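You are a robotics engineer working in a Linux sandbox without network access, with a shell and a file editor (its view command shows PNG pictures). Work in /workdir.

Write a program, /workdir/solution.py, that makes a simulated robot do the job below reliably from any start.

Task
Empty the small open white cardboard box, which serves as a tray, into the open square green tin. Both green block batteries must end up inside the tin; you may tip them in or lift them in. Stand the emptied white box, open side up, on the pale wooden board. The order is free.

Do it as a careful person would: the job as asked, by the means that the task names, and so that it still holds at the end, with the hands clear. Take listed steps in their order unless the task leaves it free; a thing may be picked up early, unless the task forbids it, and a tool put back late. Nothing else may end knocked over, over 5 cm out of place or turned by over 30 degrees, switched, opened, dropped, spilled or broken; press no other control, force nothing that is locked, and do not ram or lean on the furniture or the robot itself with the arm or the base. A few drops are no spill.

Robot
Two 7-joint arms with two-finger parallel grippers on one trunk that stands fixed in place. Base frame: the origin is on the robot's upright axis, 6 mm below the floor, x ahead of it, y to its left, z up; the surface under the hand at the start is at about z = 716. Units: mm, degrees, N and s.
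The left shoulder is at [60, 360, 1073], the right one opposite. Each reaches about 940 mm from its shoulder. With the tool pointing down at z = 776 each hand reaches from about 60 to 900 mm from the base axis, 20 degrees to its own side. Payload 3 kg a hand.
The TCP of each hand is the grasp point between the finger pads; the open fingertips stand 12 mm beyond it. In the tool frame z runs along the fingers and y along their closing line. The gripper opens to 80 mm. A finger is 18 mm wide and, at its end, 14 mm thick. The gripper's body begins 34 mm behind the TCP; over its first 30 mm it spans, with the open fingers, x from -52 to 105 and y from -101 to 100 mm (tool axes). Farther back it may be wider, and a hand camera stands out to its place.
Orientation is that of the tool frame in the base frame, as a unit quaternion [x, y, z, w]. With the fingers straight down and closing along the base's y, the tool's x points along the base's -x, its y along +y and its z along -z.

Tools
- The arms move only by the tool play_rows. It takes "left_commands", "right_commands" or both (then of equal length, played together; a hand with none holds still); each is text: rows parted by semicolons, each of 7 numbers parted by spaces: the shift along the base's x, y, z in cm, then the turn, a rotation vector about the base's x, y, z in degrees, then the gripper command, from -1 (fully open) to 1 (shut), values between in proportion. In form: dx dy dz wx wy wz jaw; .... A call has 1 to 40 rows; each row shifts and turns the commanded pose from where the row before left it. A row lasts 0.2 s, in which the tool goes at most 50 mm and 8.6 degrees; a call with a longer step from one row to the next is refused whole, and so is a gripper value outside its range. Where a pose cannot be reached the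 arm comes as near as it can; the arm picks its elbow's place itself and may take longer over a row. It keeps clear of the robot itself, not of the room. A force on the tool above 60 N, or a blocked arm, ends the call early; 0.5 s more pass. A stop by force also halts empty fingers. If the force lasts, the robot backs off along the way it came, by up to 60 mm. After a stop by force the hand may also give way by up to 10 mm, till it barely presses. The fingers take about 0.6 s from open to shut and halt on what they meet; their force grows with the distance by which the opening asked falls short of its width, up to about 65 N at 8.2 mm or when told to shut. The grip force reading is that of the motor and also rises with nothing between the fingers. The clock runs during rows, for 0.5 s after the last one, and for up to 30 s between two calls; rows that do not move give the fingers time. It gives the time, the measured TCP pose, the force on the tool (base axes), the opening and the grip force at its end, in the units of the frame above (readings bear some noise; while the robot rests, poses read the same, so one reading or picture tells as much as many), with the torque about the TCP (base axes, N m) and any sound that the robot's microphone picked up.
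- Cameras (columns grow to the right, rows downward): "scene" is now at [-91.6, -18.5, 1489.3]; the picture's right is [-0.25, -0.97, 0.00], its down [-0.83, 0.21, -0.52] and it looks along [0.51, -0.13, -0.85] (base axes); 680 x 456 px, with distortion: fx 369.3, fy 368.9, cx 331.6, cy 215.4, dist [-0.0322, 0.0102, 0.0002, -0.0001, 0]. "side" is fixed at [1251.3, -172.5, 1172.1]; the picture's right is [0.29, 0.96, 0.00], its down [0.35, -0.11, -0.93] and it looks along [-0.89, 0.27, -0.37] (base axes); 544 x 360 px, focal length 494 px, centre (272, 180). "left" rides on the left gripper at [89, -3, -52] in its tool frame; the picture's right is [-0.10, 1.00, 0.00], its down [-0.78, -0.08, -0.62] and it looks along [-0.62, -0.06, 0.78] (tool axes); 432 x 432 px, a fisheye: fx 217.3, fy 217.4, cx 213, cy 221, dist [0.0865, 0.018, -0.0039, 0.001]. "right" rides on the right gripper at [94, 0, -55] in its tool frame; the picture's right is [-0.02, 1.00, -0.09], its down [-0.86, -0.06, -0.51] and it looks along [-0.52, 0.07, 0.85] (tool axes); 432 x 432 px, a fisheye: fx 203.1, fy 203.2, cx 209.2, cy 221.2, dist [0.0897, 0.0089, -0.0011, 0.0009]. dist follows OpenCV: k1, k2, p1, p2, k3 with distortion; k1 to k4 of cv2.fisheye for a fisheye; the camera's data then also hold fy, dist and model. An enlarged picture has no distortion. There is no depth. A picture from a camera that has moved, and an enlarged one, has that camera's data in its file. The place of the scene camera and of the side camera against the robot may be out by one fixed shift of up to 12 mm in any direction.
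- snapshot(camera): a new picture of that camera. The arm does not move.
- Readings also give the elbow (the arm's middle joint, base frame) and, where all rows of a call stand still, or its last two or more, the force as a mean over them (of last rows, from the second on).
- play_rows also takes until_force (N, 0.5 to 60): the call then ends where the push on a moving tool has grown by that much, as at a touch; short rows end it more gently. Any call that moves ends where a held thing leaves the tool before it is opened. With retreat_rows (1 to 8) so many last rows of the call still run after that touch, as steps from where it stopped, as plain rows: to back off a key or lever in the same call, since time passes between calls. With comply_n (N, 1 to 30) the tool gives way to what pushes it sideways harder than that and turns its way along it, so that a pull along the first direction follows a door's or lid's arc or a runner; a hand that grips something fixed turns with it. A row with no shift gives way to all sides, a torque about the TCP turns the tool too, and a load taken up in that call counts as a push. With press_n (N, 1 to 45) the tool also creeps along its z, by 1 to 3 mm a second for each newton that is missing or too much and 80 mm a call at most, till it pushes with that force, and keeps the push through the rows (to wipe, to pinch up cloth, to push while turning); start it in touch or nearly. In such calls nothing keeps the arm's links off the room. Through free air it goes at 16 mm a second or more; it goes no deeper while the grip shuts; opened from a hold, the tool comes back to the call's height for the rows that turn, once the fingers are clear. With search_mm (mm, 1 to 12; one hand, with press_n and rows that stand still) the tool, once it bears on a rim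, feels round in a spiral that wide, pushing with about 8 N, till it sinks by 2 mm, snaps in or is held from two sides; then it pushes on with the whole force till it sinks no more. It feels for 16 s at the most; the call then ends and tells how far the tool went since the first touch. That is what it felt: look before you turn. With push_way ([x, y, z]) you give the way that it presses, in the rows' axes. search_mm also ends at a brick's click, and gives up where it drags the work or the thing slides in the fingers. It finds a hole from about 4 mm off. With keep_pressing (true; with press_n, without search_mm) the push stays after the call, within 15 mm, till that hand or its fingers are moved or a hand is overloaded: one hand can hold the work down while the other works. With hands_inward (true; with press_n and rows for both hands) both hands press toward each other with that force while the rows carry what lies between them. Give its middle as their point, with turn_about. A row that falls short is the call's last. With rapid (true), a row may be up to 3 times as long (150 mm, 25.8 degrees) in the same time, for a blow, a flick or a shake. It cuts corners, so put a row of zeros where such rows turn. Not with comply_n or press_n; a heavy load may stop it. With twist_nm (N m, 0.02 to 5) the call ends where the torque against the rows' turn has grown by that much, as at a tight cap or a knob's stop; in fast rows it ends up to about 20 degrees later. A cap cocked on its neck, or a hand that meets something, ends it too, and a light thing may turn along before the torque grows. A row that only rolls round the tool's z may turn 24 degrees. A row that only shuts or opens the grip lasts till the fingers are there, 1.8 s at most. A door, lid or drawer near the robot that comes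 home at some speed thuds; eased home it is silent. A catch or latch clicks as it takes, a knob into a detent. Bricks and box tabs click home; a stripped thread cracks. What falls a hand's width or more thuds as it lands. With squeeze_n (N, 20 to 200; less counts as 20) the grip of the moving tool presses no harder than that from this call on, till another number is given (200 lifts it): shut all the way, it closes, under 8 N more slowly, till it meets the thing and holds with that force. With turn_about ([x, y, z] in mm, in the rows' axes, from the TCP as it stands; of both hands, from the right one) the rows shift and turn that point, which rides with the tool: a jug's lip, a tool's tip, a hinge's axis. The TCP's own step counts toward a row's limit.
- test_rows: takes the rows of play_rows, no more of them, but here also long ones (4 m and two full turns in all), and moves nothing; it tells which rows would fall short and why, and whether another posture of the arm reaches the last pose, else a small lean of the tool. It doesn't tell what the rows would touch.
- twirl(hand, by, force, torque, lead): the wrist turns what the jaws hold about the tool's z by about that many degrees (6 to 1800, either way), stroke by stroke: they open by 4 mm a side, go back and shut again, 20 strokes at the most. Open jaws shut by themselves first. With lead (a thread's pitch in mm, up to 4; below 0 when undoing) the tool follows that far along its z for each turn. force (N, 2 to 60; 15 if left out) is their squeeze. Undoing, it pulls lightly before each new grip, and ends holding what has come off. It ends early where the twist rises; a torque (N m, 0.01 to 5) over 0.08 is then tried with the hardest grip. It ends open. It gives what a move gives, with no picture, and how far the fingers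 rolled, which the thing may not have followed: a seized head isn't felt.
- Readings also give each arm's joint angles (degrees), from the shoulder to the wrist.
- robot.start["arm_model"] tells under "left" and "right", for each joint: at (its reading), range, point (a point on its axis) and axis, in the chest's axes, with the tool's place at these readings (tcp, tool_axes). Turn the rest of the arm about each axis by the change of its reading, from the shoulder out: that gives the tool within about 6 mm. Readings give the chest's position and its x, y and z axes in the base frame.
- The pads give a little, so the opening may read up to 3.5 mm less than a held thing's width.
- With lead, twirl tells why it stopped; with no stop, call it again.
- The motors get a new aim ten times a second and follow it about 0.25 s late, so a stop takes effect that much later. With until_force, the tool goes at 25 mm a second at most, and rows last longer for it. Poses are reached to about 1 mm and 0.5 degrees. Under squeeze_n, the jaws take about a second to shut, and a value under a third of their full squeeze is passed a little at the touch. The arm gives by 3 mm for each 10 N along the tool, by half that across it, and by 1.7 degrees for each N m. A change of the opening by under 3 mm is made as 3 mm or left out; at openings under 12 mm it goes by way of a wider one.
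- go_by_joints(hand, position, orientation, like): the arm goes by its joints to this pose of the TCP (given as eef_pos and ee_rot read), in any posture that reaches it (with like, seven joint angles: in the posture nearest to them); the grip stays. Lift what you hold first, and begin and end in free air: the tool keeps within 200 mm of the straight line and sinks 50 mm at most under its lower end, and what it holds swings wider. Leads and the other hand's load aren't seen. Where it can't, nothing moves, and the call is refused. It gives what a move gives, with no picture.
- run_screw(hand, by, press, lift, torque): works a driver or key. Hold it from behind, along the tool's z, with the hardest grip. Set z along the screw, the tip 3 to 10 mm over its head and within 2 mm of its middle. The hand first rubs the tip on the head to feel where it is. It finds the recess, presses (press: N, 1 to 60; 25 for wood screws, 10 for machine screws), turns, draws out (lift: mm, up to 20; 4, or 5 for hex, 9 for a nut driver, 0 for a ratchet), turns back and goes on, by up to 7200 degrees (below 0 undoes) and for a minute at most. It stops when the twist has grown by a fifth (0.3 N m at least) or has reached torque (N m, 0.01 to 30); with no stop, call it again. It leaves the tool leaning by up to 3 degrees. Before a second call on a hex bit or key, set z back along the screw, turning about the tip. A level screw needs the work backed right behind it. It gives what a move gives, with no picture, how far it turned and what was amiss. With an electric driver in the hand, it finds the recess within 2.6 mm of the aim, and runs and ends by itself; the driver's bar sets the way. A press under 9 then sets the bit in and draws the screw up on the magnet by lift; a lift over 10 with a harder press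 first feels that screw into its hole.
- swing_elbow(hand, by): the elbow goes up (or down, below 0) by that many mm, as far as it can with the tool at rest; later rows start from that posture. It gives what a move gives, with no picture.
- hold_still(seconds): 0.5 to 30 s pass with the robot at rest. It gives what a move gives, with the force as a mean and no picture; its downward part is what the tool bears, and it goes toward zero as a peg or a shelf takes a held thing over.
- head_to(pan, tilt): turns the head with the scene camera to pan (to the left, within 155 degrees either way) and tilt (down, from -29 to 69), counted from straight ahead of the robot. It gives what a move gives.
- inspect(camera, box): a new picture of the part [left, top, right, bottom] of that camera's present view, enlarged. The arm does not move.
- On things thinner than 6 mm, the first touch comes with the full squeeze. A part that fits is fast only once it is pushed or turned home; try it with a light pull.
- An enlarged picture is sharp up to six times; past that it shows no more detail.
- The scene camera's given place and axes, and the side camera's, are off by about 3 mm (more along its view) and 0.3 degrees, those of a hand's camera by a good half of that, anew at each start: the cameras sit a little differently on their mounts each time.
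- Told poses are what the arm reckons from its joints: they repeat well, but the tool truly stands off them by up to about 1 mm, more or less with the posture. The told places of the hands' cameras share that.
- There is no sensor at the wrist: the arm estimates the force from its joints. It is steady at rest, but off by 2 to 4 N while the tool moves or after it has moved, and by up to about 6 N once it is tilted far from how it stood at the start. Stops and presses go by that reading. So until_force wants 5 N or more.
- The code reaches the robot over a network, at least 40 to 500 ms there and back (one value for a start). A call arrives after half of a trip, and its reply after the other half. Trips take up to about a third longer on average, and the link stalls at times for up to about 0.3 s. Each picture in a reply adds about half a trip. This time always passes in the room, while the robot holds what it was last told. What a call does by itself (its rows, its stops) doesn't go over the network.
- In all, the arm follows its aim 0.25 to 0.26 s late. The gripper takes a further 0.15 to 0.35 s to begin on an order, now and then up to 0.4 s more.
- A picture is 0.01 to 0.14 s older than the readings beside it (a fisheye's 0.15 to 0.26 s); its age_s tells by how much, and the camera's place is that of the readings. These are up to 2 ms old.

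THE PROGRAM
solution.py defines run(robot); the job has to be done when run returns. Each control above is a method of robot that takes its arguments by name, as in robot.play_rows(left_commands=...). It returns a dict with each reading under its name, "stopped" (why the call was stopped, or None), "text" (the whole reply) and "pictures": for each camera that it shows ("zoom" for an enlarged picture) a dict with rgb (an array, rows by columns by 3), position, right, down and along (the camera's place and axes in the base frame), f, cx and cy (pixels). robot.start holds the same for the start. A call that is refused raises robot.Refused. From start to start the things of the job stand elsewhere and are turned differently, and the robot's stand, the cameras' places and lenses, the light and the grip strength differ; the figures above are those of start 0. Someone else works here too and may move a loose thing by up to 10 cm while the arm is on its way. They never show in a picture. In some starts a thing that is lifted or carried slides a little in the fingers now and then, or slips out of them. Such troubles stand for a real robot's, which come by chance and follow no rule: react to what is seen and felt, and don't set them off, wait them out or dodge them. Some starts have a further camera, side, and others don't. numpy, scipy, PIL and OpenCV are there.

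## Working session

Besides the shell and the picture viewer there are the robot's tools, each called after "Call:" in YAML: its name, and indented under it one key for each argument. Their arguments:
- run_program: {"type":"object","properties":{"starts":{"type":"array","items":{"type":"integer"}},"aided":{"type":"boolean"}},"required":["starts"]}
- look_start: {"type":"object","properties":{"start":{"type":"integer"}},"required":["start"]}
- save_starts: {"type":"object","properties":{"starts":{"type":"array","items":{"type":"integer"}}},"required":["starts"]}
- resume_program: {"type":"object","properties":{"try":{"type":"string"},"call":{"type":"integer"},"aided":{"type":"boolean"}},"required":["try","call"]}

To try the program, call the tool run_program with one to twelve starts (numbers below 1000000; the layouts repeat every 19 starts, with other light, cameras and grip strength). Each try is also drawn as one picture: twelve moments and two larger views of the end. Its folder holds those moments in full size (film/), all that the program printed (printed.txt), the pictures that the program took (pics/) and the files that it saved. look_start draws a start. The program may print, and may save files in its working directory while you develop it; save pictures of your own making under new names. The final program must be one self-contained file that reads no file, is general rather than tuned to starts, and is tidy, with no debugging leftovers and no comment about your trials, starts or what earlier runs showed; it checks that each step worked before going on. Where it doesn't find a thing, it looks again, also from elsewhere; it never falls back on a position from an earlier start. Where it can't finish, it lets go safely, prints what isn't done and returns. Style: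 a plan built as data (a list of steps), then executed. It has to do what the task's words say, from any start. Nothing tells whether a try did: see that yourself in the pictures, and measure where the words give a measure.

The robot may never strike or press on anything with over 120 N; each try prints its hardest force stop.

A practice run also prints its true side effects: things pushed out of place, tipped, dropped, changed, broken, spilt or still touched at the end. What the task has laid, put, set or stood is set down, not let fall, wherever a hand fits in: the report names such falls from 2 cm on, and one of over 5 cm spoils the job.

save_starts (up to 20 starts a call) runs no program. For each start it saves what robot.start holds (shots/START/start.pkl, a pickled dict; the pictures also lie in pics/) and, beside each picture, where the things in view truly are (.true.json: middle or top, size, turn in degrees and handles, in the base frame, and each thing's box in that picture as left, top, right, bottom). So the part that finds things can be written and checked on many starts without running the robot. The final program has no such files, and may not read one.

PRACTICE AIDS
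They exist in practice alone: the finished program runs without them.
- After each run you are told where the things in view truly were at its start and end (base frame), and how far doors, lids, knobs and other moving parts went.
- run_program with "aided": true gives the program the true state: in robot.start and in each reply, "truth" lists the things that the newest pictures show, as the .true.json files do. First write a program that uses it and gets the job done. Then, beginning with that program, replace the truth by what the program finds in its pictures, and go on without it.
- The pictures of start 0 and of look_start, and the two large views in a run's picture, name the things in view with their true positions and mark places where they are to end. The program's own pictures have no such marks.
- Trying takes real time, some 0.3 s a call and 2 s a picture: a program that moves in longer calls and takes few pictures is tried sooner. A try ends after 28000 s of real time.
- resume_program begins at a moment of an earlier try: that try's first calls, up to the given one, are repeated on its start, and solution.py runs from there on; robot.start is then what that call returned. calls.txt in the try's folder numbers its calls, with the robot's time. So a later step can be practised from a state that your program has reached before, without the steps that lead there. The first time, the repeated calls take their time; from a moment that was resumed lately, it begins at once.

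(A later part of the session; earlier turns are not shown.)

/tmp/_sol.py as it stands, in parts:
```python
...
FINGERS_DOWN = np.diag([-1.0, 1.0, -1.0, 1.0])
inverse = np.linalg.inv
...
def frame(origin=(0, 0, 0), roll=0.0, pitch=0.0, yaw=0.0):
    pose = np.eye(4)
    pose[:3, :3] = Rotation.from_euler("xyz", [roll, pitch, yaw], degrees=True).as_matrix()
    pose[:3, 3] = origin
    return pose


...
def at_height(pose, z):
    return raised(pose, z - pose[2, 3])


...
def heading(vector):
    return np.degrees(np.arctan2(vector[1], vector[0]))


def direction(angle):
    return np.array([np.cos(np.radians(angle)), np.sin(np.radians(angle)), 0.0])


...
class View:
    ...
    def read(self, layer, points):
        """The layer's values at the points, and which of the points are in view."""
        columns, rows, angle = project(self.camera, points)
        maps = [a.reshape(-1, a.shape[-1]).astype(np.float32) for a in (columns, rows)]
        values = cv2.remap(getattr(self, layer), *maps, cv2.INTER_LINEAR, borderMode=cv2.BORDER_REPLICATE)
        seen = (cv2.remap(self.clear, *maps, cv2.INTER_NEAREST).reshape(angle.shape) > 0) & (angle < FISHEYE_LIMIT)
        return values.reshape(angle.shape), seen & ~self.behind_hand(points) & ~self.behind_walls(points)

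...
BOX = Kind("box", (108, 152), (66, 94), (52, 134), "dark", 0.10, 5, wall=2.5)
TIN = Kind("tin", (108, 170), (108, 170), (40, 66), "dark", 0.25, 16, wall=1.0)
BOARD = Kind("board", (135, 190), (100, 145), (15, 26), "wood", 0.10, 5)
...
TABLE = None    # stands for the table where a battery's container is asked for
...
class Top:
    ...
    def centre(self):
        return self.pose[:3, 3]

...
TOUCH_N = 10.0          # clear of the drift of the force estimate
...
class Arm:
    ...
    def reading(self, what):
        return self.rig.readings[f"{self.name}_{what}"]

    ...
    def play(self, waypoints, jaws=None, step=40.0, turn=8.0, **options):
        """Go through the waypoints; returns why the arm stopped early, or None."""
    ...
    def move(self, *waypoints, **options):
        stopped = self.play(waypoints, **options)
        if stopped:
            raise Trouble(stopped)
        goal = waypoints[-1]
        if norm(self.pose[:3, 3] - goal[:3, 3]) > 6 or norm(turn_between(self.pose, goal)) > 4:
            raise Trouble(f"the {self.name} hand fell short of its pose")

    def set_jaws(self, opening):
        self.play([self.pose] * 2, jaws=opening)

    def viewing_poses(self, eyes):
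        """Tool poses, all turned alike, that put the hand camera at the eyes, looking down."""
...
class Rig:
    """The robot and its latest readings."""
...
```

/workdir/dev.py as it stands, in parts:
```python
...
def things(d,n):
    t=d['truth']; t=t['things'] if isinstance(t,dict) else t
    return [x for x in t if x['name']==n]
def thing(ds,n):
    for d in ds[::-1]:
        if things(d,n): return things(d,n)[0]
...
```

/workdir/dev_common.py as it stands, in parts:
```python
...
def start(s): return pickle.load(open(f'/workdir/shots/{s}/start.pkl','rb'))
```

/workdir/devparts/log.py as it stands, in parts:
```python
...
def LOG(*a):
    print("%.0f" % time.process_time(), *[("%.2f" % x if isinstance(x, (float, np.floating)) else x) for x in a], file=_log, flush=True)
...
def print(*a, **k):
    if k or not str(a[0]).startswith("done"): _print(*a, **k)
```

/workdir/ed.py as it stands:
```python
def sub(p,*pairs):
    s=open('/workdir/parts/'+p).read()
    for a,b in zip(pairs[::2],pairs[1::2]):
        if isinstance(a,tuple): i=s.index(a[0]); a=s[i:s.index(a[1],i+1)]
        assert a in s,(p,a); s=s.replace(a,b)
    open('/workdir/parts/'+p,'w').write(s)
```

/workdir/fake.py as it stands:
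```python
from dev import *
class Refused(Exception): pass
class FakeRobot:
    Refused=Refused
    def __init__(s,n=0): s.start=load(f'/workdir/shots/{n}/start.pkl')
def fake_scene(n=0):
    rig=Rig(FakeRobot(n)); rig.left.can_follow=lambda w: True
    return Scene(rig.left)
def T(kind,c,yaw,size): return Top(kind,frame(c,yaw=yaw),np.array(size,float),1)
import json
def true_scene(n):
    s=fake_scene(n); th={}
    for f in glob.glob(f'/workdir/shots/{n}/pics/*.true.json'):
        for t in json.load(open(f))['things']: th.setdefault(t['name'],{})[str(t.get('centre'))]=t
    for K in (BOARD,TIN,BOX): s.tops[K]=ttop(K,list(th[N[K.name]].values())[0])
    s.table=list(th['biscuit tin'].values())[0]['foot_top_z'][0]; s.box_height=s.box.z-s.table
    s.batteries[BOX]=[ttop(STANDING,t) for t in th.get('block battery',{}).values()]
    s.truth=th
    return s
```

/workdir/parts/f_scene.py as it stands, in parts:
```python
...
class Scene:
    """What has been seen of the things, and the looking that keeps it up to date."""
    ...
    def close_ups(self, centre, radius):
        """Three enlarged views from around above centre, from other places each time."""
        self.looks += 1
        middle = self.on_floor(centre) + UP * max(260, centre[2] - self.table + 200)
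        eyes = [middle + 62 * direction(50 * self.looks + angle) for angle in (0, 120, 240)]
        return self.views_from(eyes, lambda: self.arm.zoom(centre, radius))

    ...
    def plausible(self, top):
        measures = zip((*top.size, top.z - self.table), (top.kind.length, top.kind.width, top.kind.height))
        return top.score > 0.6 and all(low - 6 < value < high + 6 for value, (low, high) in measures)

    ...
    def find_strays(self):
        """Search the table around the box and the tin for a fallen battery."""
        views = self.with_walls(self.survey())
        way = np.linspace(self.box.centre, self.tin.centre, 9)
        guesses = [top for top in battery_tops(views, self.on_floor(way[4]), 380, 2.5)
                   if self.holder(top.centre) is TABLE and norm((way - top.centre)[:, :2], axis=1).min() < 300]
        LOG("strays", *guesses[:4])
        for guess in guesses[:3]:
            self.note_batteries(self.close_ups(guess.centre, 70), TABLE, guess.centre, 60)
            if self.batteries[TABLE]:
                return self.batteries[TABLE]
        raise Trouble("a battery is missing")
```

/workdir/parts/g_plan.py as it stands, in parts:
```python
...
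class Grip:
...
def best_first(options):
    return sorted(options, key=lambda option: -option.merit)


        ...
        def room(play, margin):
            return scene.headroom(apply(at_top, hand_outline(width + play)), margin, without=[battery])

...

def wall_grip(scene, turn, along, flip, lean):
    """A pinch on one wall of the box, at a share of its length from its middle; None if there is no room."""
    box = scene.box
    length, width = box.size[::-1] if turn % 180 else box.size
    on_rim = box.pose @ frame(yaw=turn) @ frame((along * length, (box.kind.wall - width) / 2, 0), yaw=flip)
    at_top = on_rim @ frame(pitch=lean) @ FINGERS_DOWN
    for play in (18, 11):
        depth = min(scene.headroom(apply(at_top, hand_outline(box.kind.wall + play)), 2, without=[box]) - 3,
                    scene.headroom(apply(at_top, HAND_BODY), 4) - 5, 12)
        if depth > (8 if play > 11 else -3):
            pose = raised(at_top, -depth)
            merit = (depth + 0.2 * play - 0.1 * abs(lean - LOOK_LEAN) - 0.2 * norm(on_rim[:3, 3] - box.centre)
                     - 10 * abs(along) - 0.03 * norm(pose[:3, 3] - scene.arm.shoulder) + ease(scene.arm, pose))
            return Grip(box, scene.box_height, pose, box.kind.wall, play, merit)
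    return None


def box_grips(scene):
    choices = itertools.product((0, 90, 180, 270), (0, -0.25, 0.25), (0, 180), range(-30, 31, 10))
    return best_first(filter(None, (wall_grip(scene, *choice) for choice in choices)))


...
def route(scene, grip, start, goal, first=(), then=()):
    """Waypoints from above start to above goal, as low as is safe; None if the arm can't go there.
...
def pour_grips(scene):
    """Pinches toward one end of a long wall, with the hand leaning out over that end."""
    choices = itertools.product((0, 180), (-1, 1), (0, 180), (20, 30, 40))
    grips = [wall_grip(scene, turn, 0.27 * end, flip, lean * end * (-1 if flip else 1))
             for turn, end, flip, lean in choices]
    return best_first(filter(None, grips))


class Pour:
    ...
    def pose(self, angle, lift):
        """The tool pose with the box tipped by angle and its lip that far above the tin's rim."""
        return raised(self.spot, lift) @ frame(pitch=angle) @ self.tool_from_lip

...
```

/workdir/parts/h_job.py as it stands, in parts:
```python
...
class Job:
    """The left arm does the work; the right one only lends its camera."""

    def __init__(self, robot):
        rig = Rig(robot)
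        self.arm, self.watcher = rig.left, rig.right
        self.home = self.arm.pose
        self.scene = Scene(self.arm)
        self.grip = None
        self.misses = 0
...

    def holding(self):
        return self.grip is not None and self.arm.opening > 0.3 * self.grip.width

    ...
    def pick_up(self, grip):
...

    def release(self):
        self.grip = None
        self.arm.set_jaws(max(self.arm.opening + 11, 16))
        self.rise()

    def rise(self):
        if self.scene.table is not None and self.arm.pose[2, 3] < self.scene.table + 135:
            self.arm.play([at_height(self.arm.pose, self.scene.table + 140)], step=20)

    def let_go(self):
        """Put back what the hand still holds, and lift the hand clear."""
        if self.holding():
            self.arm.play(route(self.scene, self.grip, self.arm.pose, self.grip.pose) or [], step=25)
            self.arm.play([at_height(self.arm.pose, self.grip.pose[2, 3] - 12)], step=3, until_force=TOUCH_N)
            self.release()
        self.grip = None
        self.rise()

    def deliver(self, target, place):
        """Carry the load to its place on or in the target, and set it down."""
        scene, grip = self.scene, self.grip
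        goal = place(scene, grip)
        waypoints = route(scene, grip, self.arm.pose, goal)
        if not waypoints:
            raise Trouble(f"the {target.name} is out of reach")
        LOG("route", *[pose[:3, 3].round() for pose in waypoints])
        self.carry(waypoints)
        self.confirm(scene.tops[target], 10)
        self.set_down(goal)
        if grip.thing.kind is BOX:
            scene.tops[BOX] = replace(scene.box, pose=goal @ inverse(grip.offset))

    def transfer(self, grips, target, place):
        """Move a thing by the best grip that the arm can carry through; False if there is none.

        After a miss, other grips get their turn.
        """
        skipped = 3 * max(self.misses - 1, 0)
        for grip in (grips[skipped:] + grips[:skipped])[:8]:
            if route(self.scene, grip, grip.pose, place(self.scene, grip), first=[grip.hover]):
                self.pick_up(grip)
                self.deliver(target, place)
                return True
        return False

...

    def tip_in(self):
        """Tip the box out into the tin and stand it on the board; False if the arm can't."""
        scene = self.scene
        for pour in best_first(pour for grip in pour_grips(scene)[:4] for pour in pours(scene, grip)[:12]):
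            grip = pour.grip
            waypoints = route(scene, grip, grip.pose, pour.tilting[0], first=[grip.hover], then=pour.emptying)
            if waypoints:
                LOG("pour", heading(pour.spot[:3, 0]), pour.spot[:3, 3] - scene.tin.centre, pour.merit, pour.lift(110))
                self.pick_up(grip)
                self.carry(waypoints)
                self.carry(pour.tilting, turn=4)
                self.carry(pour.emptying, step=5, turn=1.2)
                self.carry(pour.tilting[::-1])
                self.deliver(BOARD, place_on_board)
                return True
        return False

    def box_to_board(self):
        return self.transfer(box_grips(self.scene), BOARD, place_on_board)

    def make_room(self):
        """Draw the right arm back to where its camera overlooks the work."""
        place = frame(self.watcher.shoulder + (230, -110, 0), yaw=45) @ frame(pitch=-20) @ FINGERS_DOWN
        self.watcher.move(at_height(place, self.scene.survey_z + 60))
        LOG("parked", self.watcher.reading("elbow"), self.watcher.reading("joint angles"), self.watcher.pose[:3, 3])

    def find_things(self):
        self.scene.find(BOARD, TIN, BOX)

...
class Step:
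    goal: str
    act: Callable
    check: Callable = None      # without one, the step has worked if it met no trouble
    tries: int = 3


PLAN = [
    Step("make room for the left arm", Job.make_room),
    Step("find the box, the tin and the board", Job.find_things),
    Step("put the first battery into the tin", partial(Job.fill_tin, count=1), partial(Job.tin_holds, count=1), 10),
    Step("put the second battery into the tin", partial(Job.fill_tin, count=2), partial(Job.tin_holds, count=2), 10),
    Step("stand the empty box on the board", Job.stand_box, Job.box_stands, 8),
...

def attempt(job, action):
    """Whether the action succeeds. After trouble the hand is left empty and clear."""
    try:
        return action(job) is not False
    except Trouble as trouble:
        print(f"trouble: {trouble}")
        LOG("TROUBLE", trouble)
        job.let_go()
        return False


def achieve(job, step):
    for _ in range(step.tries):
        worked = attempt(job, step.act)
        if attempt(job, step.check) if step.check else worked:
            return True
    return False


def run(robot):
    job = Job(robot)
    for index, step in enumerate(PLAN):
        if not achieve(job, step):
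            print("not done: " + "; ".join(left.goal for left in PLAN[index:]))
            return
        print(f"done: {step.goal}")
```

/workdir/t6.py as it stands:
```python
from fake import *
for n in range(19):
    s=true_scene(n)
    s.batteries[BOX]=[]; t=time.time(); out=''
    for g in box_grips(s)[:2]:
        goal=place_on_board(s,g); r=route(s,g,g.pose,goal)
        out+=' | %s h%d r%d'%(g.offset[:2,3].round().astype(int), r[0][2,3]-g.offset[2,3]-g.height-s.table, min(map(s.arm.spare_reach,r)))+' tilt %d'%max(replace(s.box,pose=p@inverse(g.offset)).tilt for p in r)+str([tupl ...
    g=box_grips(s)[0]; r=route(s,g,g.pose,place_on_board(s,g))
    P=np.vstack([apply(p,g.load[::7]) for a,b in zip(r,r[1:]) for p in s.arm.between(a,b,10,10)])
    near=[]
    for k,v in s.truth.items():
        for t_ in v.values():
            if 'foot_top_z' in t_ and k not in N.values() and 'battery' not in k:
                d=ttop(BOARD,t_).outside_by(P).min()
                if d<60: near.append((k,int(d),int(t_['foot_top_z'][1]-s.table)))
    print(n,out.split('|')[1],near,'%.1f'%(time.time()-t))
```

View /tmp/m.png

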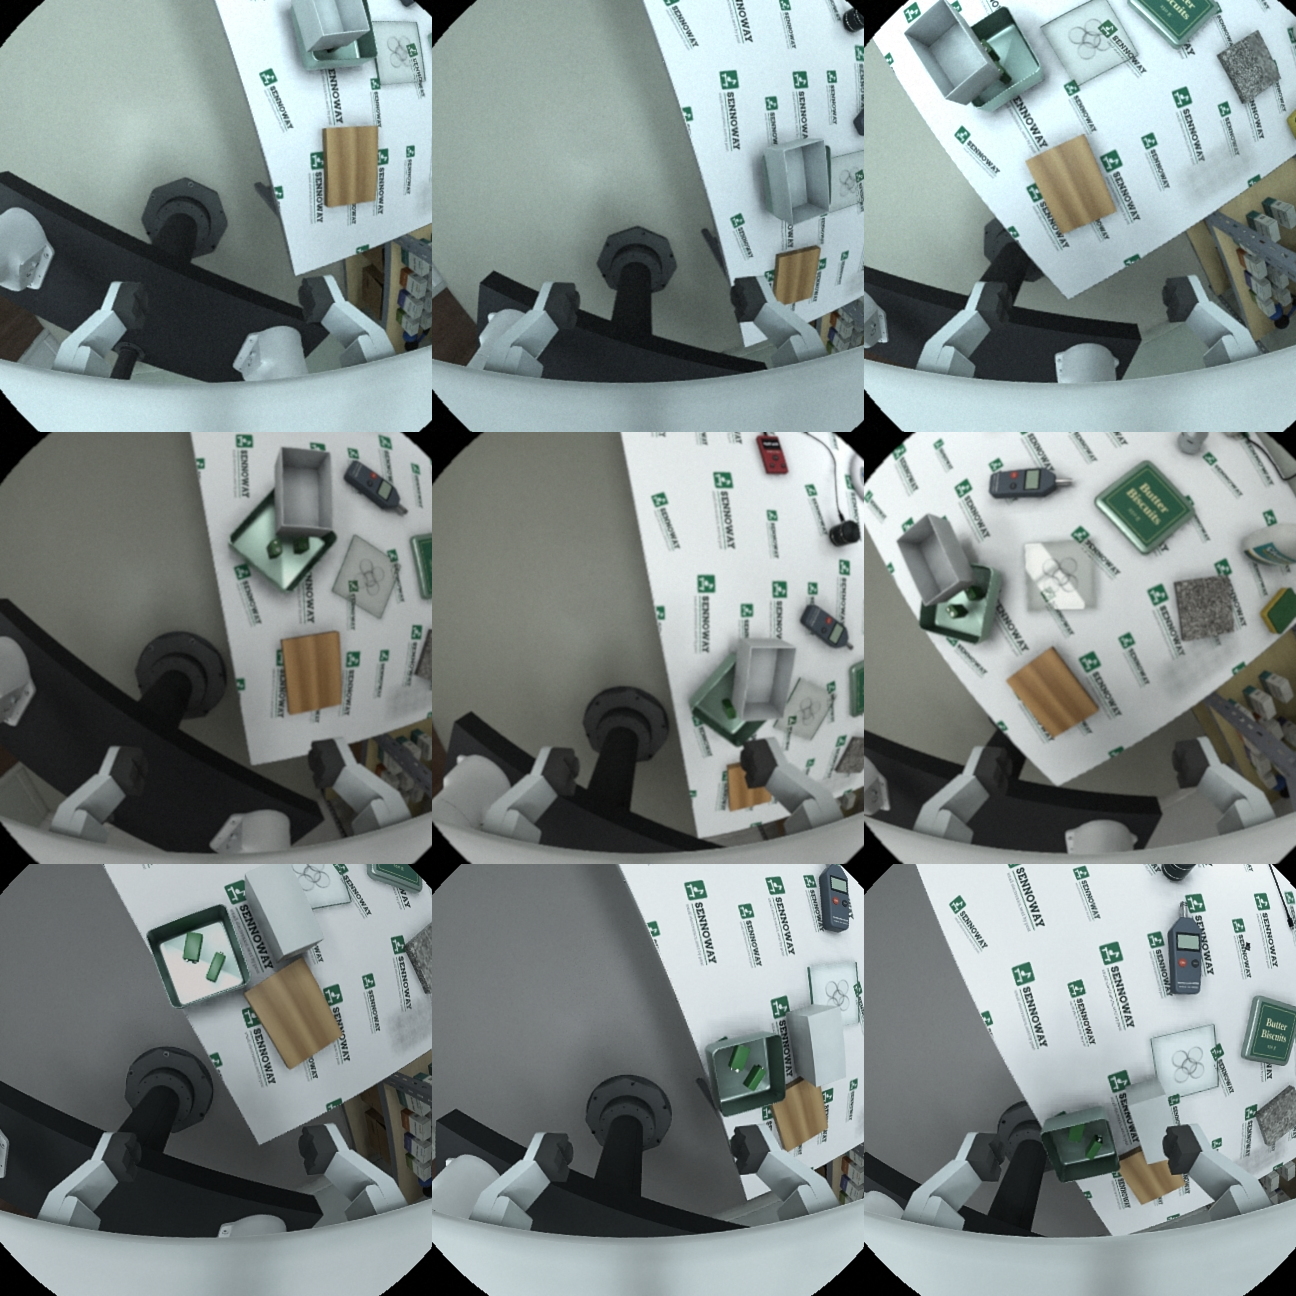

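```bash
cd /workdir && python3 - <<'E'
from ed import sub
sub('f_scene.py',
'''        eyes = [middle + 62 * direction(50 * self.looks + angle) for angle in (0, 120, 240)]
''','''        eyes = np.array([middle + 62 * direction(50 * self.looks + angle) for angle in (0, 120, 240)])
        while min(map(self.arm.spare_reach, self.arm.viewing_poses(eyes))) < 5:
            eyes -= 10 * direction(heading(middle - self.arm.shoulder))
''',
'''            if self.batteries[TABLE]:
                return self.batteries[TABLE]
''','''            strays = list(filter(self.plausible, self.batteries[TABLE]))
            if strays:
                return strays
''',
"top.score > 0.6 and","top.score > 0.65 and")
sub('h_job.py',
('    """The left arm does the work;','    def holding('),'''    """The left arm does the work. The right one lends its camera and fetches what the left can't reach."""

    def __init__(self, robot):
        self.rig = Rig(robot)
        self.home = self.rig.left.pose
        self.scene = Scene(self.rig.left)
        self.watcher = self.rig.right
        self.grip = None
        self.misses = 0
        self.doubted = []

    @property
    def arm(self):
        return self.scene.arm

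    def park(self, arm):
        """Draw an arm back to where its camera overlooks the work."""
        place = frame(arm.shoulder + (230, 110 * arm.side, 0), pitch=-20, yaw=-45 * arm.side) @ FINGERS_DOWN
        arm.move(at_height(place, self.scene.survey_z + 60))
        LOG("parked", arm.reading("elbow"), arm.reading("joint angles"), arm.pose[:3, 3])

    def use(self, arm):
        if arm is not self.arm:
            self.park(self.arm)
            self.scene.arm, self.watcher = arm, self.arm

''',
('    def release(','    def rise('),'''    def release(self):
        """Open the jaws and lift the hand clear. The box is then expected where the hand left it."""
        if self.grip.thing.kind is BOX:
            self.scene.tops[BOX] = replace(self.scene.box, pose=self.arm.pose @ inverse(self.grip.offset))
        self.grip = None
        self.arm.set_jaws(max(self.arm.opening + 11, 16))
        self.rise()

''',
('    def let_go(','    def deliver('),'''    def get_ready(self):
        """Put back what the hand still holds, lift it clear, and give the work to the left arm."""
        if self.holding():
            self.arm.play(route(self.scene, self.grip, self.arm.pose, self.grip.pose) or [], step=25)
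            self.arm.play([at_height(self.arm.pose, self.grip.pose[2, 3] - 12)], step=3, until_force=TOUCH_N)
        if self.grip:
            self.release()
        self.rise()
        self.use(self.rig.left)

''',
'''        if grip.thing.kind is BOX:
            scene.tops[BOX] = replace(scene.box, pose=goal @ inverse(grip.offset))
''','',
('    def transfer(','    def tip_in('),'''    def transfer(self, things, grips_on, target, place):
        """Move one of the things by the best grip that an arm can carry through; False if there is none.

        After a miss, other grips get their turn.
        """
        skipped = 3 * max(self.misses - 1, 0)
        for arm in (self.rig.left, self.rig.right) if things[0].centre[1] < 0 else (self.rig.left,):
            self.use(arm)
            grips = best_first(grip for thing in things for grip in grips_on(self.scene, thing))
            for grip in (grips[skipped:] + grips[:skipped])[:8]:
                if route(self.scene, grip, grip.pose, place(self.scene, grip), first=[grip.hover]):
                    self.pick_up(grip)
                    self.deliver(target, place)
                    return True
        self.use(self.rig.left)
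        return False

    def lift_in(self, batteries):
        return self.transfer(batteries, battery_grips, TIN, place_in_tin)

''',
"self.transfer(box_grips(self.scene), BOARD, place_on_board)","self.transfer([self.scene.box], box_grips, BOARD, place_on_board)",
('    def make_room(','    def find_things('),'''    def make_room(self):
        self.park(self.watcher)

''',
('    tries: int = 3','PLAN = ['),'''    tries: int = 3
    vital: bool = False         # the later steps can't do without it


''',
'Job.make_room),','Job.make_room, vital=True),',
'Job.find_things),','Job.find_things, tries=4, vital=True),',
)
s=open('parts/h_job.py').read()
s=s[:s.index('def attempt(')]+'''def attempt(job, action):
    """Whether the action succeeds; it begins with the hands empty and clear."""
    try:
        job.get_ready()
        return action(job) is not False
    except Trouble as trouble:
        print(f"trouble: {trouble}")
        LOG("TROUBLE", trouble, *([job.grip.thing.kind.name, job.arm.pose[:3, 3] - job.grip.pose[:3, 3]] if job.grip else []))
        return False


def achieve(job, step):
    for _ in range(step.tries):
        worked = attempt(job, step.act)
        if attempt(job, step.check) if step.check else worked:
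            return True
    return False


def run(robot):
    job, blocked = Job(robot), False
    for step in PLAN:
        done = not blocked and achieve(job, step)
        blocked |= step.vital and not done
        print(f"{'done' if done else 'not done'}: {step.goal}")
'''
open('parts/h_job.py','w').write(s)
sub('g_plan.py','def wall_grip(scene, turn,','def wall_grip(scene, box, turn,','''None if there is no room."""
    box = scene.box
''','''None if there is no room."""
''','def box_grips(scene):','def box_grips(scene, box):','wall_grip(scene, *choice)','wall_grip(scene, box, *choice)','wall_grip(scene, turn, 0.27','wall_grip(scene, scene.box, turn, 0.27')
E
sed -i 's/box_grips(s)/box_grips(s,s.box)/' t6.py
python3 - <<'E'
from fake import *
s=true_scene(6)
for a in (s.arm,s.arm.rig.right): print([j for j in s.arm.rig.robot.start['arm_model'][a.name]['range']][-1])
for z in (950,1080):
  print([ (r,int(min(map(s.arm.spare_reach,s.arm.viewing_poses([np.array([60+r,360,z])+62*direction(a) for a in (0,120,240)]))))) for r in range(700,950,30)])
E
./build.sh
```

```text
[-209.0, 119.0]
[-209.0, 119.0]
[(700, 55), (730, 25), (760, 41), (790, 31), (820, 33), (850, 23), (880, -6), (910, -36), (940, -66)]
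[(700, 43), (730, 37), (760, 31), (790, 40), (820, 26), (850, 17), (880, -12), (910, -42), (940, -72)]
1149 solution.py
```

Call:
run_program:
  starts: [100,101,102,103,104,105,106,107,108,109,110,111]

```text
start 100: the program ran to its end; ended at 196 s after 126 calls; force stops 0; side effects: none; picture: runs/015_start100/film.png
truly, at the start (base frame, mm): block battery middle [835.0, 217.0, 842.0], turned -129.0 degrees; biscuit tin middle [551.0, 9.0, 840.0], turned 131.0 degrees; block battery middle [797.0, 170.0, 842.0], turned -129.0 degrees; inner box middle [816.0, 193.0, 845.0], turned -129.0 degrees; pine board top top [515.0, -198.0, 833.0], turned -24.0 degrees; pine board middle [515.0, -198.0, 822.0], turned -24.0 degrees; glass plate middle [835.0, -135.0, 816.0], turned -119.0 degrees
truly, at the end (base frame, mm): block battery middle [547.0, -28.0, 842.0], turned -124.0 degrees; biscuit tin middle [552.0, 8.0, 840.0], turned 131.0 degrees; block battery middle [587.0, 6.0, 842.0], turned -128.0 degrees; inner box middle [514.0, -198.0, 867.0], turned -114.0 degrees; pine board top top [515.0, -198.0, 833.0], turned -24.0 degrees
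truly, parts that move: sound meter hold button slides from 0 (shut) to 2 (open) mm: -0 at the start, -0 to -0 on the way, -0 at the end; sound meter power button slides from 0 (shut) to 2 (open) mm: -0 at the start, -0 to -0 on the way, -0 at the end
trouble: stopped in row 4 (left hand): the held thing left the tool

start 101: the program ran to its end; ended at 168 s after 103 calls; force stops 0; side effects: none; picture: runs/015_start101/film.png
truly, at the start (base frame, mm): block battery middle [849.0, 133.0, 769.0], turned -134.0 degrees; biscuit tin middle [729.0, -55.0, 769.0], turned -139.0 degrees; block battery middle [811.0, 94.0, 769.0], turned -134.0 degrees; inner box middle [830.0, 113.0, 773.0], turned -134.0 degrees; pine board top top [541.0, -227.0, 761.0], turned -54.0 degrees; pine board middle [541.0, -227.0, 752.0], turned -54.0 degrees; glass plate middle [805.0, -201.0, 746.0], turned -138.0 degrees
truly, at the end (base frame, mm): block battery middle [747.0, -41.0, 770.0], turned -133.0 degrees; biscuit tin middle [729.0, -55.0, 769.0], turned -139.0 degrees; block battery middle [715.0, -70.0, 770.0], turned -133.0 degrees; inner box middle [541.0, -229.0, 792.0], turned -144.0 degrees; pine board top top [541.0, -227.0, 761.0], turned -54.0 degrees
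truly, parts that move: sound meter hold button slides from 0 (shut) to 1 (open) mm: -0 at the start, -0 to -0 on the way, -0 at the end; sound meter power button slides from 0 (shut) to 1 (open) mm: -0 at the start, -0 to -0 on the way, -0 at the end

start 102: the program ran to its end; ended at 185 s after 103 calls; force stops 0; side effects: none; picture: runs/015_start102/film.png
truly, at the start (base frame, mm): block battery middle [756.0, 152.0, 728.0], turned -132.0 degrees; biscuit tin middle [581.0, -45.0, 728.0], turned -136.0 degrees; block battery middle [721.0, 113.0, 728.0], turned -132.0 degrees; inner box middle [739.0, 132.0, 731.0], turned -132.0 degrees; pine board top top [459.0, -186.0, 721.0], turned -37.0 degrees; glass plate middle [714.0, -160.0, 706.0], turned -128.0 degrees; pine board middle [459.0, -186.0, 711.0], turned -37.0 degrees; granite tile middle [710.0, -446.0, 709.0], turned -143.0 degrees; biscuit tin lid middle [842.0, -294.0, 709.0], turned -165.0 degrees; spray bottle trigger middle [891.0, -557.0, 906.0], turned to -0.0 degrees (shut 0.0, open 20.0); sound meter hold button middle [883.0, -122.0, 727.0], slid to -0.0 (shut 0.0, open 1.0)
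truly, at the end (base frame, mm): block battery middle [598.0, -29.0, 729.0], turned -132.0 degrees; biscuit tin middle [581.0, -45.0, 728.0], turned -136.0 degrees; block battery middle [567.0, -60.0, 729.0], turned -133.0 degrees; inner box middle [459.0, -188.0, 750.0], turned -127.0 degrees; pine board top top [459.0, -187.0, 721.0], turned -37.0 degrees; speaker carton middle [404.0, -807.0, 938.0], turned -127.0 degrees
truly, parts that move: spray bottle trigger turns from 0 (shut) to 20 (open) degrees: -0 at the start, -0 to -0 on the way, -0 at the end; sound meter hold button slides from 0 (shut) to 1 (open) mm: -0 at the start, -0 to -0 on the way, -0 at the end; sound meter power button slides from 0 (shut) to 1 (open) mm: -0 at the start, -0 to -0 on the way, -0 at the end

start 103: the program ran to its end; ended at 170 s after 103 calls; force stops 0; side effects: none; picture: runs/015_start103/film.png
truly, at the start (base frame, mm): block battery middle [753.0, 156.0, 733.0], turned -135.0 degrees; biscuit tin middle [588.0, 7.0, 731.0], turned -95.0 degrees; block battery middle [716.0, 119.0, 733.0], turned -135.0 degrees; inner box middle [734.0, 137.0, 736.0], turned -135.0 degrees; pine board top top [435.0, -191.0, 725.0], turned -45.0 degrees; spray bottle trigger middle [796.0, -517.0, 915.0], turned to -0.0 degrees (shut 0.0, open 20.0); glass plate middle [655.0, -171.0, 710.0], turned -168.0 degrees; biscuit tin lid middle [812.0, -301.0, 713.0], turned -128.0 degrees; granite tile middle [651.0, -447.0, 713.0], turned -159.0 degrees; sound meter hold button middle [804.0, -61.0, 732.0], slid to -0.0 (shut 0.0, open 1.0); pine board middle [435.0, -191.0, 715.0], turned -45.0 degrees; sound meter middle [818.0, -87.0, 719.0],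 turned -172.0 degrees; sound meter power button middle [826.0, -58.0, 732.0], slid to -0.0 (shut 0.0, open 1.0); spray bottle middle [796.0, -553.0, 831.0], turned -89.0 degrees
truly, at the end (base frame, mm): block battery middle [567.0, 8.0, 733.0], turned -134.0 degrees; biscuit tin middle [589.0, 6.0, 731.0], turned -95.0 degrees; block battery middle [612.0, -20.0, 733.0], turned -134.0 degrees; inner box middle [436.0, -193.0, 754.0], turned -135.0 degrees; pine board top top [435.0, -191.0, 725.0], turned -45.0 degrees; speaker carton middle [359.0, -794.0, 937.0], turned -130.0 degrees
truly, parts that move: spray bottle trigger turns from 0 (shut) to 20 (open) degrees: -0 at the start, -0 to -0 on the way, -0 at the end; sound meter hold button slides from 0 (shut) to 1 (open) mm: -0 at the start, -0 to -0 on the way, -0 at the end; sound meter power button slides from 0 (shut) to 1 (open) mm: -0 at the start, -0 to -0 on the way, -0 at the end; music player plus button slides from 0 (shut) to 1 (open) mm: -0 at the start, -0 to -0 on the way, -0 at the end; music player minus button slides from 0 (shut) to 1 (open) mm: -0 at the start, -0 to -0 on the way, -0 at the end

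start 104: the program ran to its end; ended at 193 s after 126 calls; force stops 0; side effects: none; picture: runs/015_start104/film.png
truly, at the start (base frame, mm): block battery middle [852.0, 80.0, 839.0], turned -140.0 degrees; biscuit tin middle [542.0, -62.0, 835.0], turned -144.0 degrees; block battery middle [806.0, 41.0, 839.0], turned -140.0 degrees; inner box middle [829.0, 61.0, 843.0], turned -140.0 degrees; pine board top top [467.0, -285.0, 830.0], turned -68.0 degrees; glass plate middle [699.0, -287.0, 813.0], turned -161.0 degrees; pine board middle [467.0, -285.0, 820.0], turned -68.0 degrees
truly, at the end (base frame, mm): block battery middle [560.0, -51.0, 839.0], turned -141.0 degrees; biscuit tin middle [542.0, -65.0, 835.0], turned -144.0 degrees; block battery middle [522.0, -75.0, 839.0], turned -140.0 degrees; inner box middle [466.0, -285.0, 864.0], turned -158.0 degrees; pine board top top [467.0, -285.0, 830.0], turned -68.0 degrees
truly, parts that move: sound meter power button slides from 0 (shut) to 1 (open) mm: -0 at the start, -0 to -0 on the way, -0 at the end; sound meter hold button slides from 0 (shut) to 1 (open) mm: -0 at the start, -0 to -0 on the way, -0 at the end
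trouble: stopped in row 4 (left hand): the held thing left the tool

start 105: the program ran to its end; ended at 159 s after 103 calls; force stops 0; side effects: none; picture: runs/015_start105/film.png
truly, at the start (base frame, mm): block battery middle [798.0, 152.0, 830.0], turned -134.0 degrees; biscuit tin middle [565.0, 10.0, 830.0], turned 63.0 degrees; block battery middle [757.0, 110.0, 830.0], turned -134.0 degrees; inner box middle [778.0, 131.0, 834.0], turned -134.0 degrees; pine board top top [457.0, -223.0, 822.0], turned -60.0 degrees; pine board middle [457.0, -223.0, 811.0], turned -60.0 degrees; glass plate middle [682.0, -189.0, 805.0], turned -154.0 degrees
truly, at the end (base frame, mm): block battery middle [576.0, 29.0, 831.0], turned -134.0 degrees; biscuit tin middle [565.0, 10.0, 830.0], turned 63.0 degrees; block battery middle [555.0, -11.0, 831.0], turned -134.0 degrees; inner box middle [457.0, -223.0, 855.0], turned -150.0 degrees; pine board top top [457.0, -223.0, 822.0], turned -60.0 degrees
truly, parts that move: sound meter power button slides from 0 (shut) to 1 (open) mm: -0 at the start, -0 to -0 on the way, -0 at the end; sound meter hold button slides from 0 (shut) to 1 (open) mm: -0 at the start, -0 to -0 on the way, -0 at the end

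start 106: the program ran to its end; ended at 172 s after 103 calls; force stops 0; side effects: none; picture: runs/015_start106/film.png
truly, at the start (base frame, mm): block battery middle [792.0, 65.0, 732.0], turned -140.0 degrees; biscuit tin middle [693.0, -82.0, 730.0], turned -52.0 degrees; block battery middle [752.0, 31.0, 732.0], turned -140.0 degrees; inner box middle [772.0, 48.0, 735.0], turned -140.0 degrees; pine board top top [469.0, -241.0, 724.0], turned -45.0 degrees; pine board middle [469.0, -241.0, 715.0], turned -45.0 degrees; glass plate middle [693.0, -266.0, 710.0], turned -148.0 degrees; sound meter hold button middle [841.0, -221.0, 731.0], slid to -0.0 (shut 0.0, open 1.0); sound meter power button middle [849.0, -200.0, 731.0], slid to -0.0 (shut 0.0, open 1.0); sound meter middle [871.0, -220.0, 718.0], turned -110.0 degrees; biscuit tin lid middle [810.0, -384.0, 712.0], turned -147.0 degrees; granite tile middle [647.0, -519.0, 713.0], turned 163.0 degrees
truly, at the end (base frame, mm): block battery middle [710.0, -69.0, 732.0], turned -139.0 degrees; biscuit tin middle [693.0, -82.0, 730.0], turned -52.0 degrees; block battery middle [676.0, -96.0, 732.0], turned -139.0 degrees; inner box middle [471.0, -243.0, 754.0], turned -134.0 degrees; pine board top top [469.0, -241.0, 724.0], turned -45.0 degrees; speaker carton middle [317.0, -845.0, 936.0], turned -135.0 degrees
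truly, parts that move: sound meter hold button slides from 0 (shut) to 1 (open) mm: -0 at the start, -0 to -0 on the way, -0 at the end; sound meter power button slides from 0 (shut) to 1 (open) mm: -0 at the start, -0 to -0 on the way, -0 at the end; music player minus button slides from 0 (shut) to 1 (open) mm: -0 at the start, -0 to -0 on the way, -0 at the end

start 107: the program ran to its end; ended at 255 s after 155 calls; force stops 0; side effects: none; picture: runs/015_start107/film.png
truly, at the start (base frame, mm): block battery middle [827.0, 249.0, 825.0], turned -129.0 degrees; biscuit tin middle [636.0, -7.0, 821.0], turned -37.0 degrees; block battery middle [790.0, 203.0, 825.0], turned -129.0 degrees; inner box middle [809.0, 226.0, 829.0], turned -129.0 degrees; pine board top top [527.0, -173.0, 816.0], turned -46.0 degrees; glass plate middle [778.0, -137.0, 800.0], turned -153.0 degrees; pine board middle [527.0, -173.0, 806.0], turned -46.0 degrees; sound meter middle [910.0, -1.0, 810.0], turned -54.0 degrees; biscuit tin lid middle [946.0, -251.0, 802.0], turned -113.0 degrees
truly, at the end (base frame, mm): block battery middle [649.0, -53.0, 825.0], turned -89.0 degrees; biscuit tin middle [632.0, -5.0, 821.0], turned -37.0 degrees; block battery middle [585.0, -26.0, 813.0], turned 65.0 degrees; inner box middle [527.0, -174.0, 850.0], turned -136.0 degrees; pine board top top [527.0, -173.0, 817.0], turned -46.0 degrees
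truly, parts that move: sound meter power button slides from 0 (shut) to 1 (open) mm: -0 at the start, -0 to -0 on the way, -0 at the end; sound meter hold button slides from 0 (shut) to 1 (open) mm: -0 at the start, -0 to -0 on the way, -0 at the end; music player plus button slides from 0 (shut) to 1 (open) mm: -0 at the start, -0 to -0 on the way, -0 at the end
trouble: stopped in row 6 (left hand): the held thing left the tool
trouble: stopped in row 4 (left hand): the held thing left the tool
trouble: the jaws missed the battery

start 108: the program ran to its end; ended at 159 s after 103 calls; force stops 0; side effects: none; picture: runs/015_start108/film.png
truly, at the start (base frame, mm): block battery middle [794.0, 109.0, 734.0], turned -139.0 degrees; biscuit tin middle [562.0, -33.0, 734.0], turned -66.0 degrees; block battery middle [754.0, 75.0, 734.0], turned -139.0 degrees; inner box middle [774.0, 92.0, 737.0], turned -139.0 degrees; pine board top top [470.0, -215.0, 726.0], turned -56.0 degrees; pine board middle [470.0, -215.0, 717.0], turned -56.0 degrees; glass plate middle [697.0, -181.0, 711.0], turned -141.0 degrees; granite tile middle [674.0, -480.0, 715.0], turned 179.0 degrees; biscuit tin lid middle [820.0, -357.0, 714.0], turned -166.0 degrees
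truly, at the end (base frame, mm): block battery middle [581.0, -24.0, 734.0], turned -139.0 degrees; biscuit tin middle [562.0, -33.0, 734.0], turned -66.0 degrees; block battery middle [541.0, -40.0, 734.0], turned -139.0 degrees; inner box middle [469.0, -214.0, 756.0], turned -146.0 degrees; pine board top top [470.0, -215.0, 726.0], turned -56.0 degrees; speaker carton middle [327.0, -804.0, 937.0], turned -134.0 degrees
truly, parts that move: sound meter hold button slides from 0 (shut) to 1 (open) mm: -0 at the start, -0 to -0 on the way, -0 at the end; sound meter power button slides from 0 (shut) to 1 (open) mm: -0 at the start, -0 to -0 on the way, -0 at the end

start 109: the program ran to its end; ended at 180 s after 103 calls; force stops 0; side effects: none; picture: runs/015_start109/film.png
truly, at the start (base frame, mm): block battery middle [823.0, 191.0, 851.0], turned -130.0 degrees; biscuit tin middle [646.0, -72.0, 850.0], turned 53.0 degrees; block battery middle [785.0, 144.0, 851.0], turned -130.0 degrees; inner box middle [804.0, 168.0, 855.0], turned -130.0 degrees; pine board top top [515.0, -225.0, 842.0], turned -34.0 degrees; pine board middle [515.0, -225.0, 832.0], turned -34.0 degrees; glass plate middle [793.0, -217.0, 825.0], turned -120.0 degrees; biscuit tin lid middle [932.0, -324.0, 829.0], turned -124.0 degrees; granite tile middle [877.0, -506.0, 829.0], turned -150.0 degrees
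truly, at the end (base frame, mm): block battery middle [662.0, -55.0, 851.0], turned -129.0 degrees; biscuit tin middle [647.0, -73.0, 850.0], turned 53.0 degrees; block battery middle [636.0, -91.0, 851.0], turned -130.0 degrees; inner box middle [517.0, -228.0, 876.0], turned -124.0 degrees; pine board top top [516.0, -226.0, 842.0], turned -34.0 degrees
truly, parts that move: sound meter power button slides from 0 (shut) to 2 (open) mm: -0 at the start, -0 to -0 on the way, -0 at the end; sound meter hold button slides from 0 (shut) to 2 (open) mm: -0 at the start, -0 to -0 on the way, -0 at the end

start 110: the program ran to its end; ended at 291 s after 181 calls; force stops 0; side effects: none; picture: runs/015_start110/film.png
truly, at the start (base frame, mm): block battery middle [784.0, 70.0, 726.0], turned -141.0 degrees; biscuit tin middle [628.0, -51.0, 725.0], turned 172.0 degrees; block battery middle [744.0, 37.0, 726.0], turned -141.0 degrees; inner box middle [764.0, 54.0, 729.0], turned -141.0 degrees; pine board top top [454.0, -233.0, 718.0], turned -33.0 degrees; glass plate middle [635.0, -255.0, 703.0], turned -147.0 degrees; pine board middle [454.0, -233.0, 709.0], turned -33.0 degrees; granite tile middle [659.0, -446.0, 707.0], turned -142.0 degrees; biscuit tin lid middle [796.0, -367.0, 706.0], turned -155.0 degrees; spray bottle trigger middle [730.0, -614.0, 895.0], turned to -0.0 degrees (shut 0.0, open 20.0); sound meter hold button middle [856.0, -139.0, 725.0], slid to -0.0 (shut 0.0, open 1.0); sound meter power button middle [860.0, -117.0, 725.0], slid to -0.0 (shut 0.0, open 1.0); sound meter middle [885.0, -133.0, 712.0], turned -100.0 degrees
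truly, at the end (base frame, mm): block battery middle [632.0, -31.0, 726.0], turned -141.0 degrees; biscuit tin middle [628.0, -51.0, 725.0], turned 172.0 degrees; block battery middle [604.0, -68.0, 726.0], turned -147.0 degrees; inner box middle [453.0, -234.0, 748.0], turned -123.0 degrees; pine board top top [454.0, -233.0, 718.0], turned -33.0 degrees; speaker carton middle [288.0, -823.0, 936.0], turned -136.0 degrees
truly, parts that move: spray bottle trigger turns from 0 (shut) to 20 (open) degrees: -0 at the start, -0 to -0 on the way, -0 at the end; sound meter hold button slides from 0 (shut) to 1 (open) mm: -0 at the start, -0 to -0 on the way, -0 at the end; sound meter power button slides from 0 (shut) to 1 (open) mm: -0 at the start, -0 to -0 on the way, -0 at the end
trouble: stopped in row 4 (left hand): the held thing left the tool
trouble: the box seems to have moved
trouble: the board seems to have moved

start 111: the program ran to its end; ended at 179 s after 109 calls; force stops 0; side effects: none; picture: runs/015_start111/film.png
truly, at the start (base frame, mm): block battery middle [786.0, 177.0, 840.0], turned -135.0 degrees; biscuit tin middle [637.0, 7.0, 837.0], turned 65.0 degrees; block battery middle [745.0, 135.0, 840.0], turned -135.0 degrees; inner box middle [766.0, 156.0, 843.0], turned -135.0 degrees; pine board top top [429.0, -213.0, 831.0], turned -46.0 degrees; glass plate middle [665.0, -238.0, 814.0], turned -139.0 degrees; pine board middle [429.0, -213.0, 820.0], turned -46.0 degrees
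truly, at the end (base frame, mm): block battery middle [647.0, 27.0, 840.0], turned -134.0 degrees; biscuit tin middle [637.0, 7.0, 837.0], turned 65.0 degrees; block battery middle [630.0, -14.0, 840.0], turned -135.0 degrees; inner box middle [430.0, -215.0, 864.0], turned -136.0 degrees; pine board top top [429.0, -213.0, 831.0], turned -46.0 degrees
truly, parts that move: sound meter power button slides from 0 (shut) to 1 (open) mm: -0 at the start, -0 to -0 on the way, -0 at the end; sound meter hold button slides from 0 (shut) to 1 (open) mm: -0 at the start, -0 to -0 on the way, -0 at the end
```

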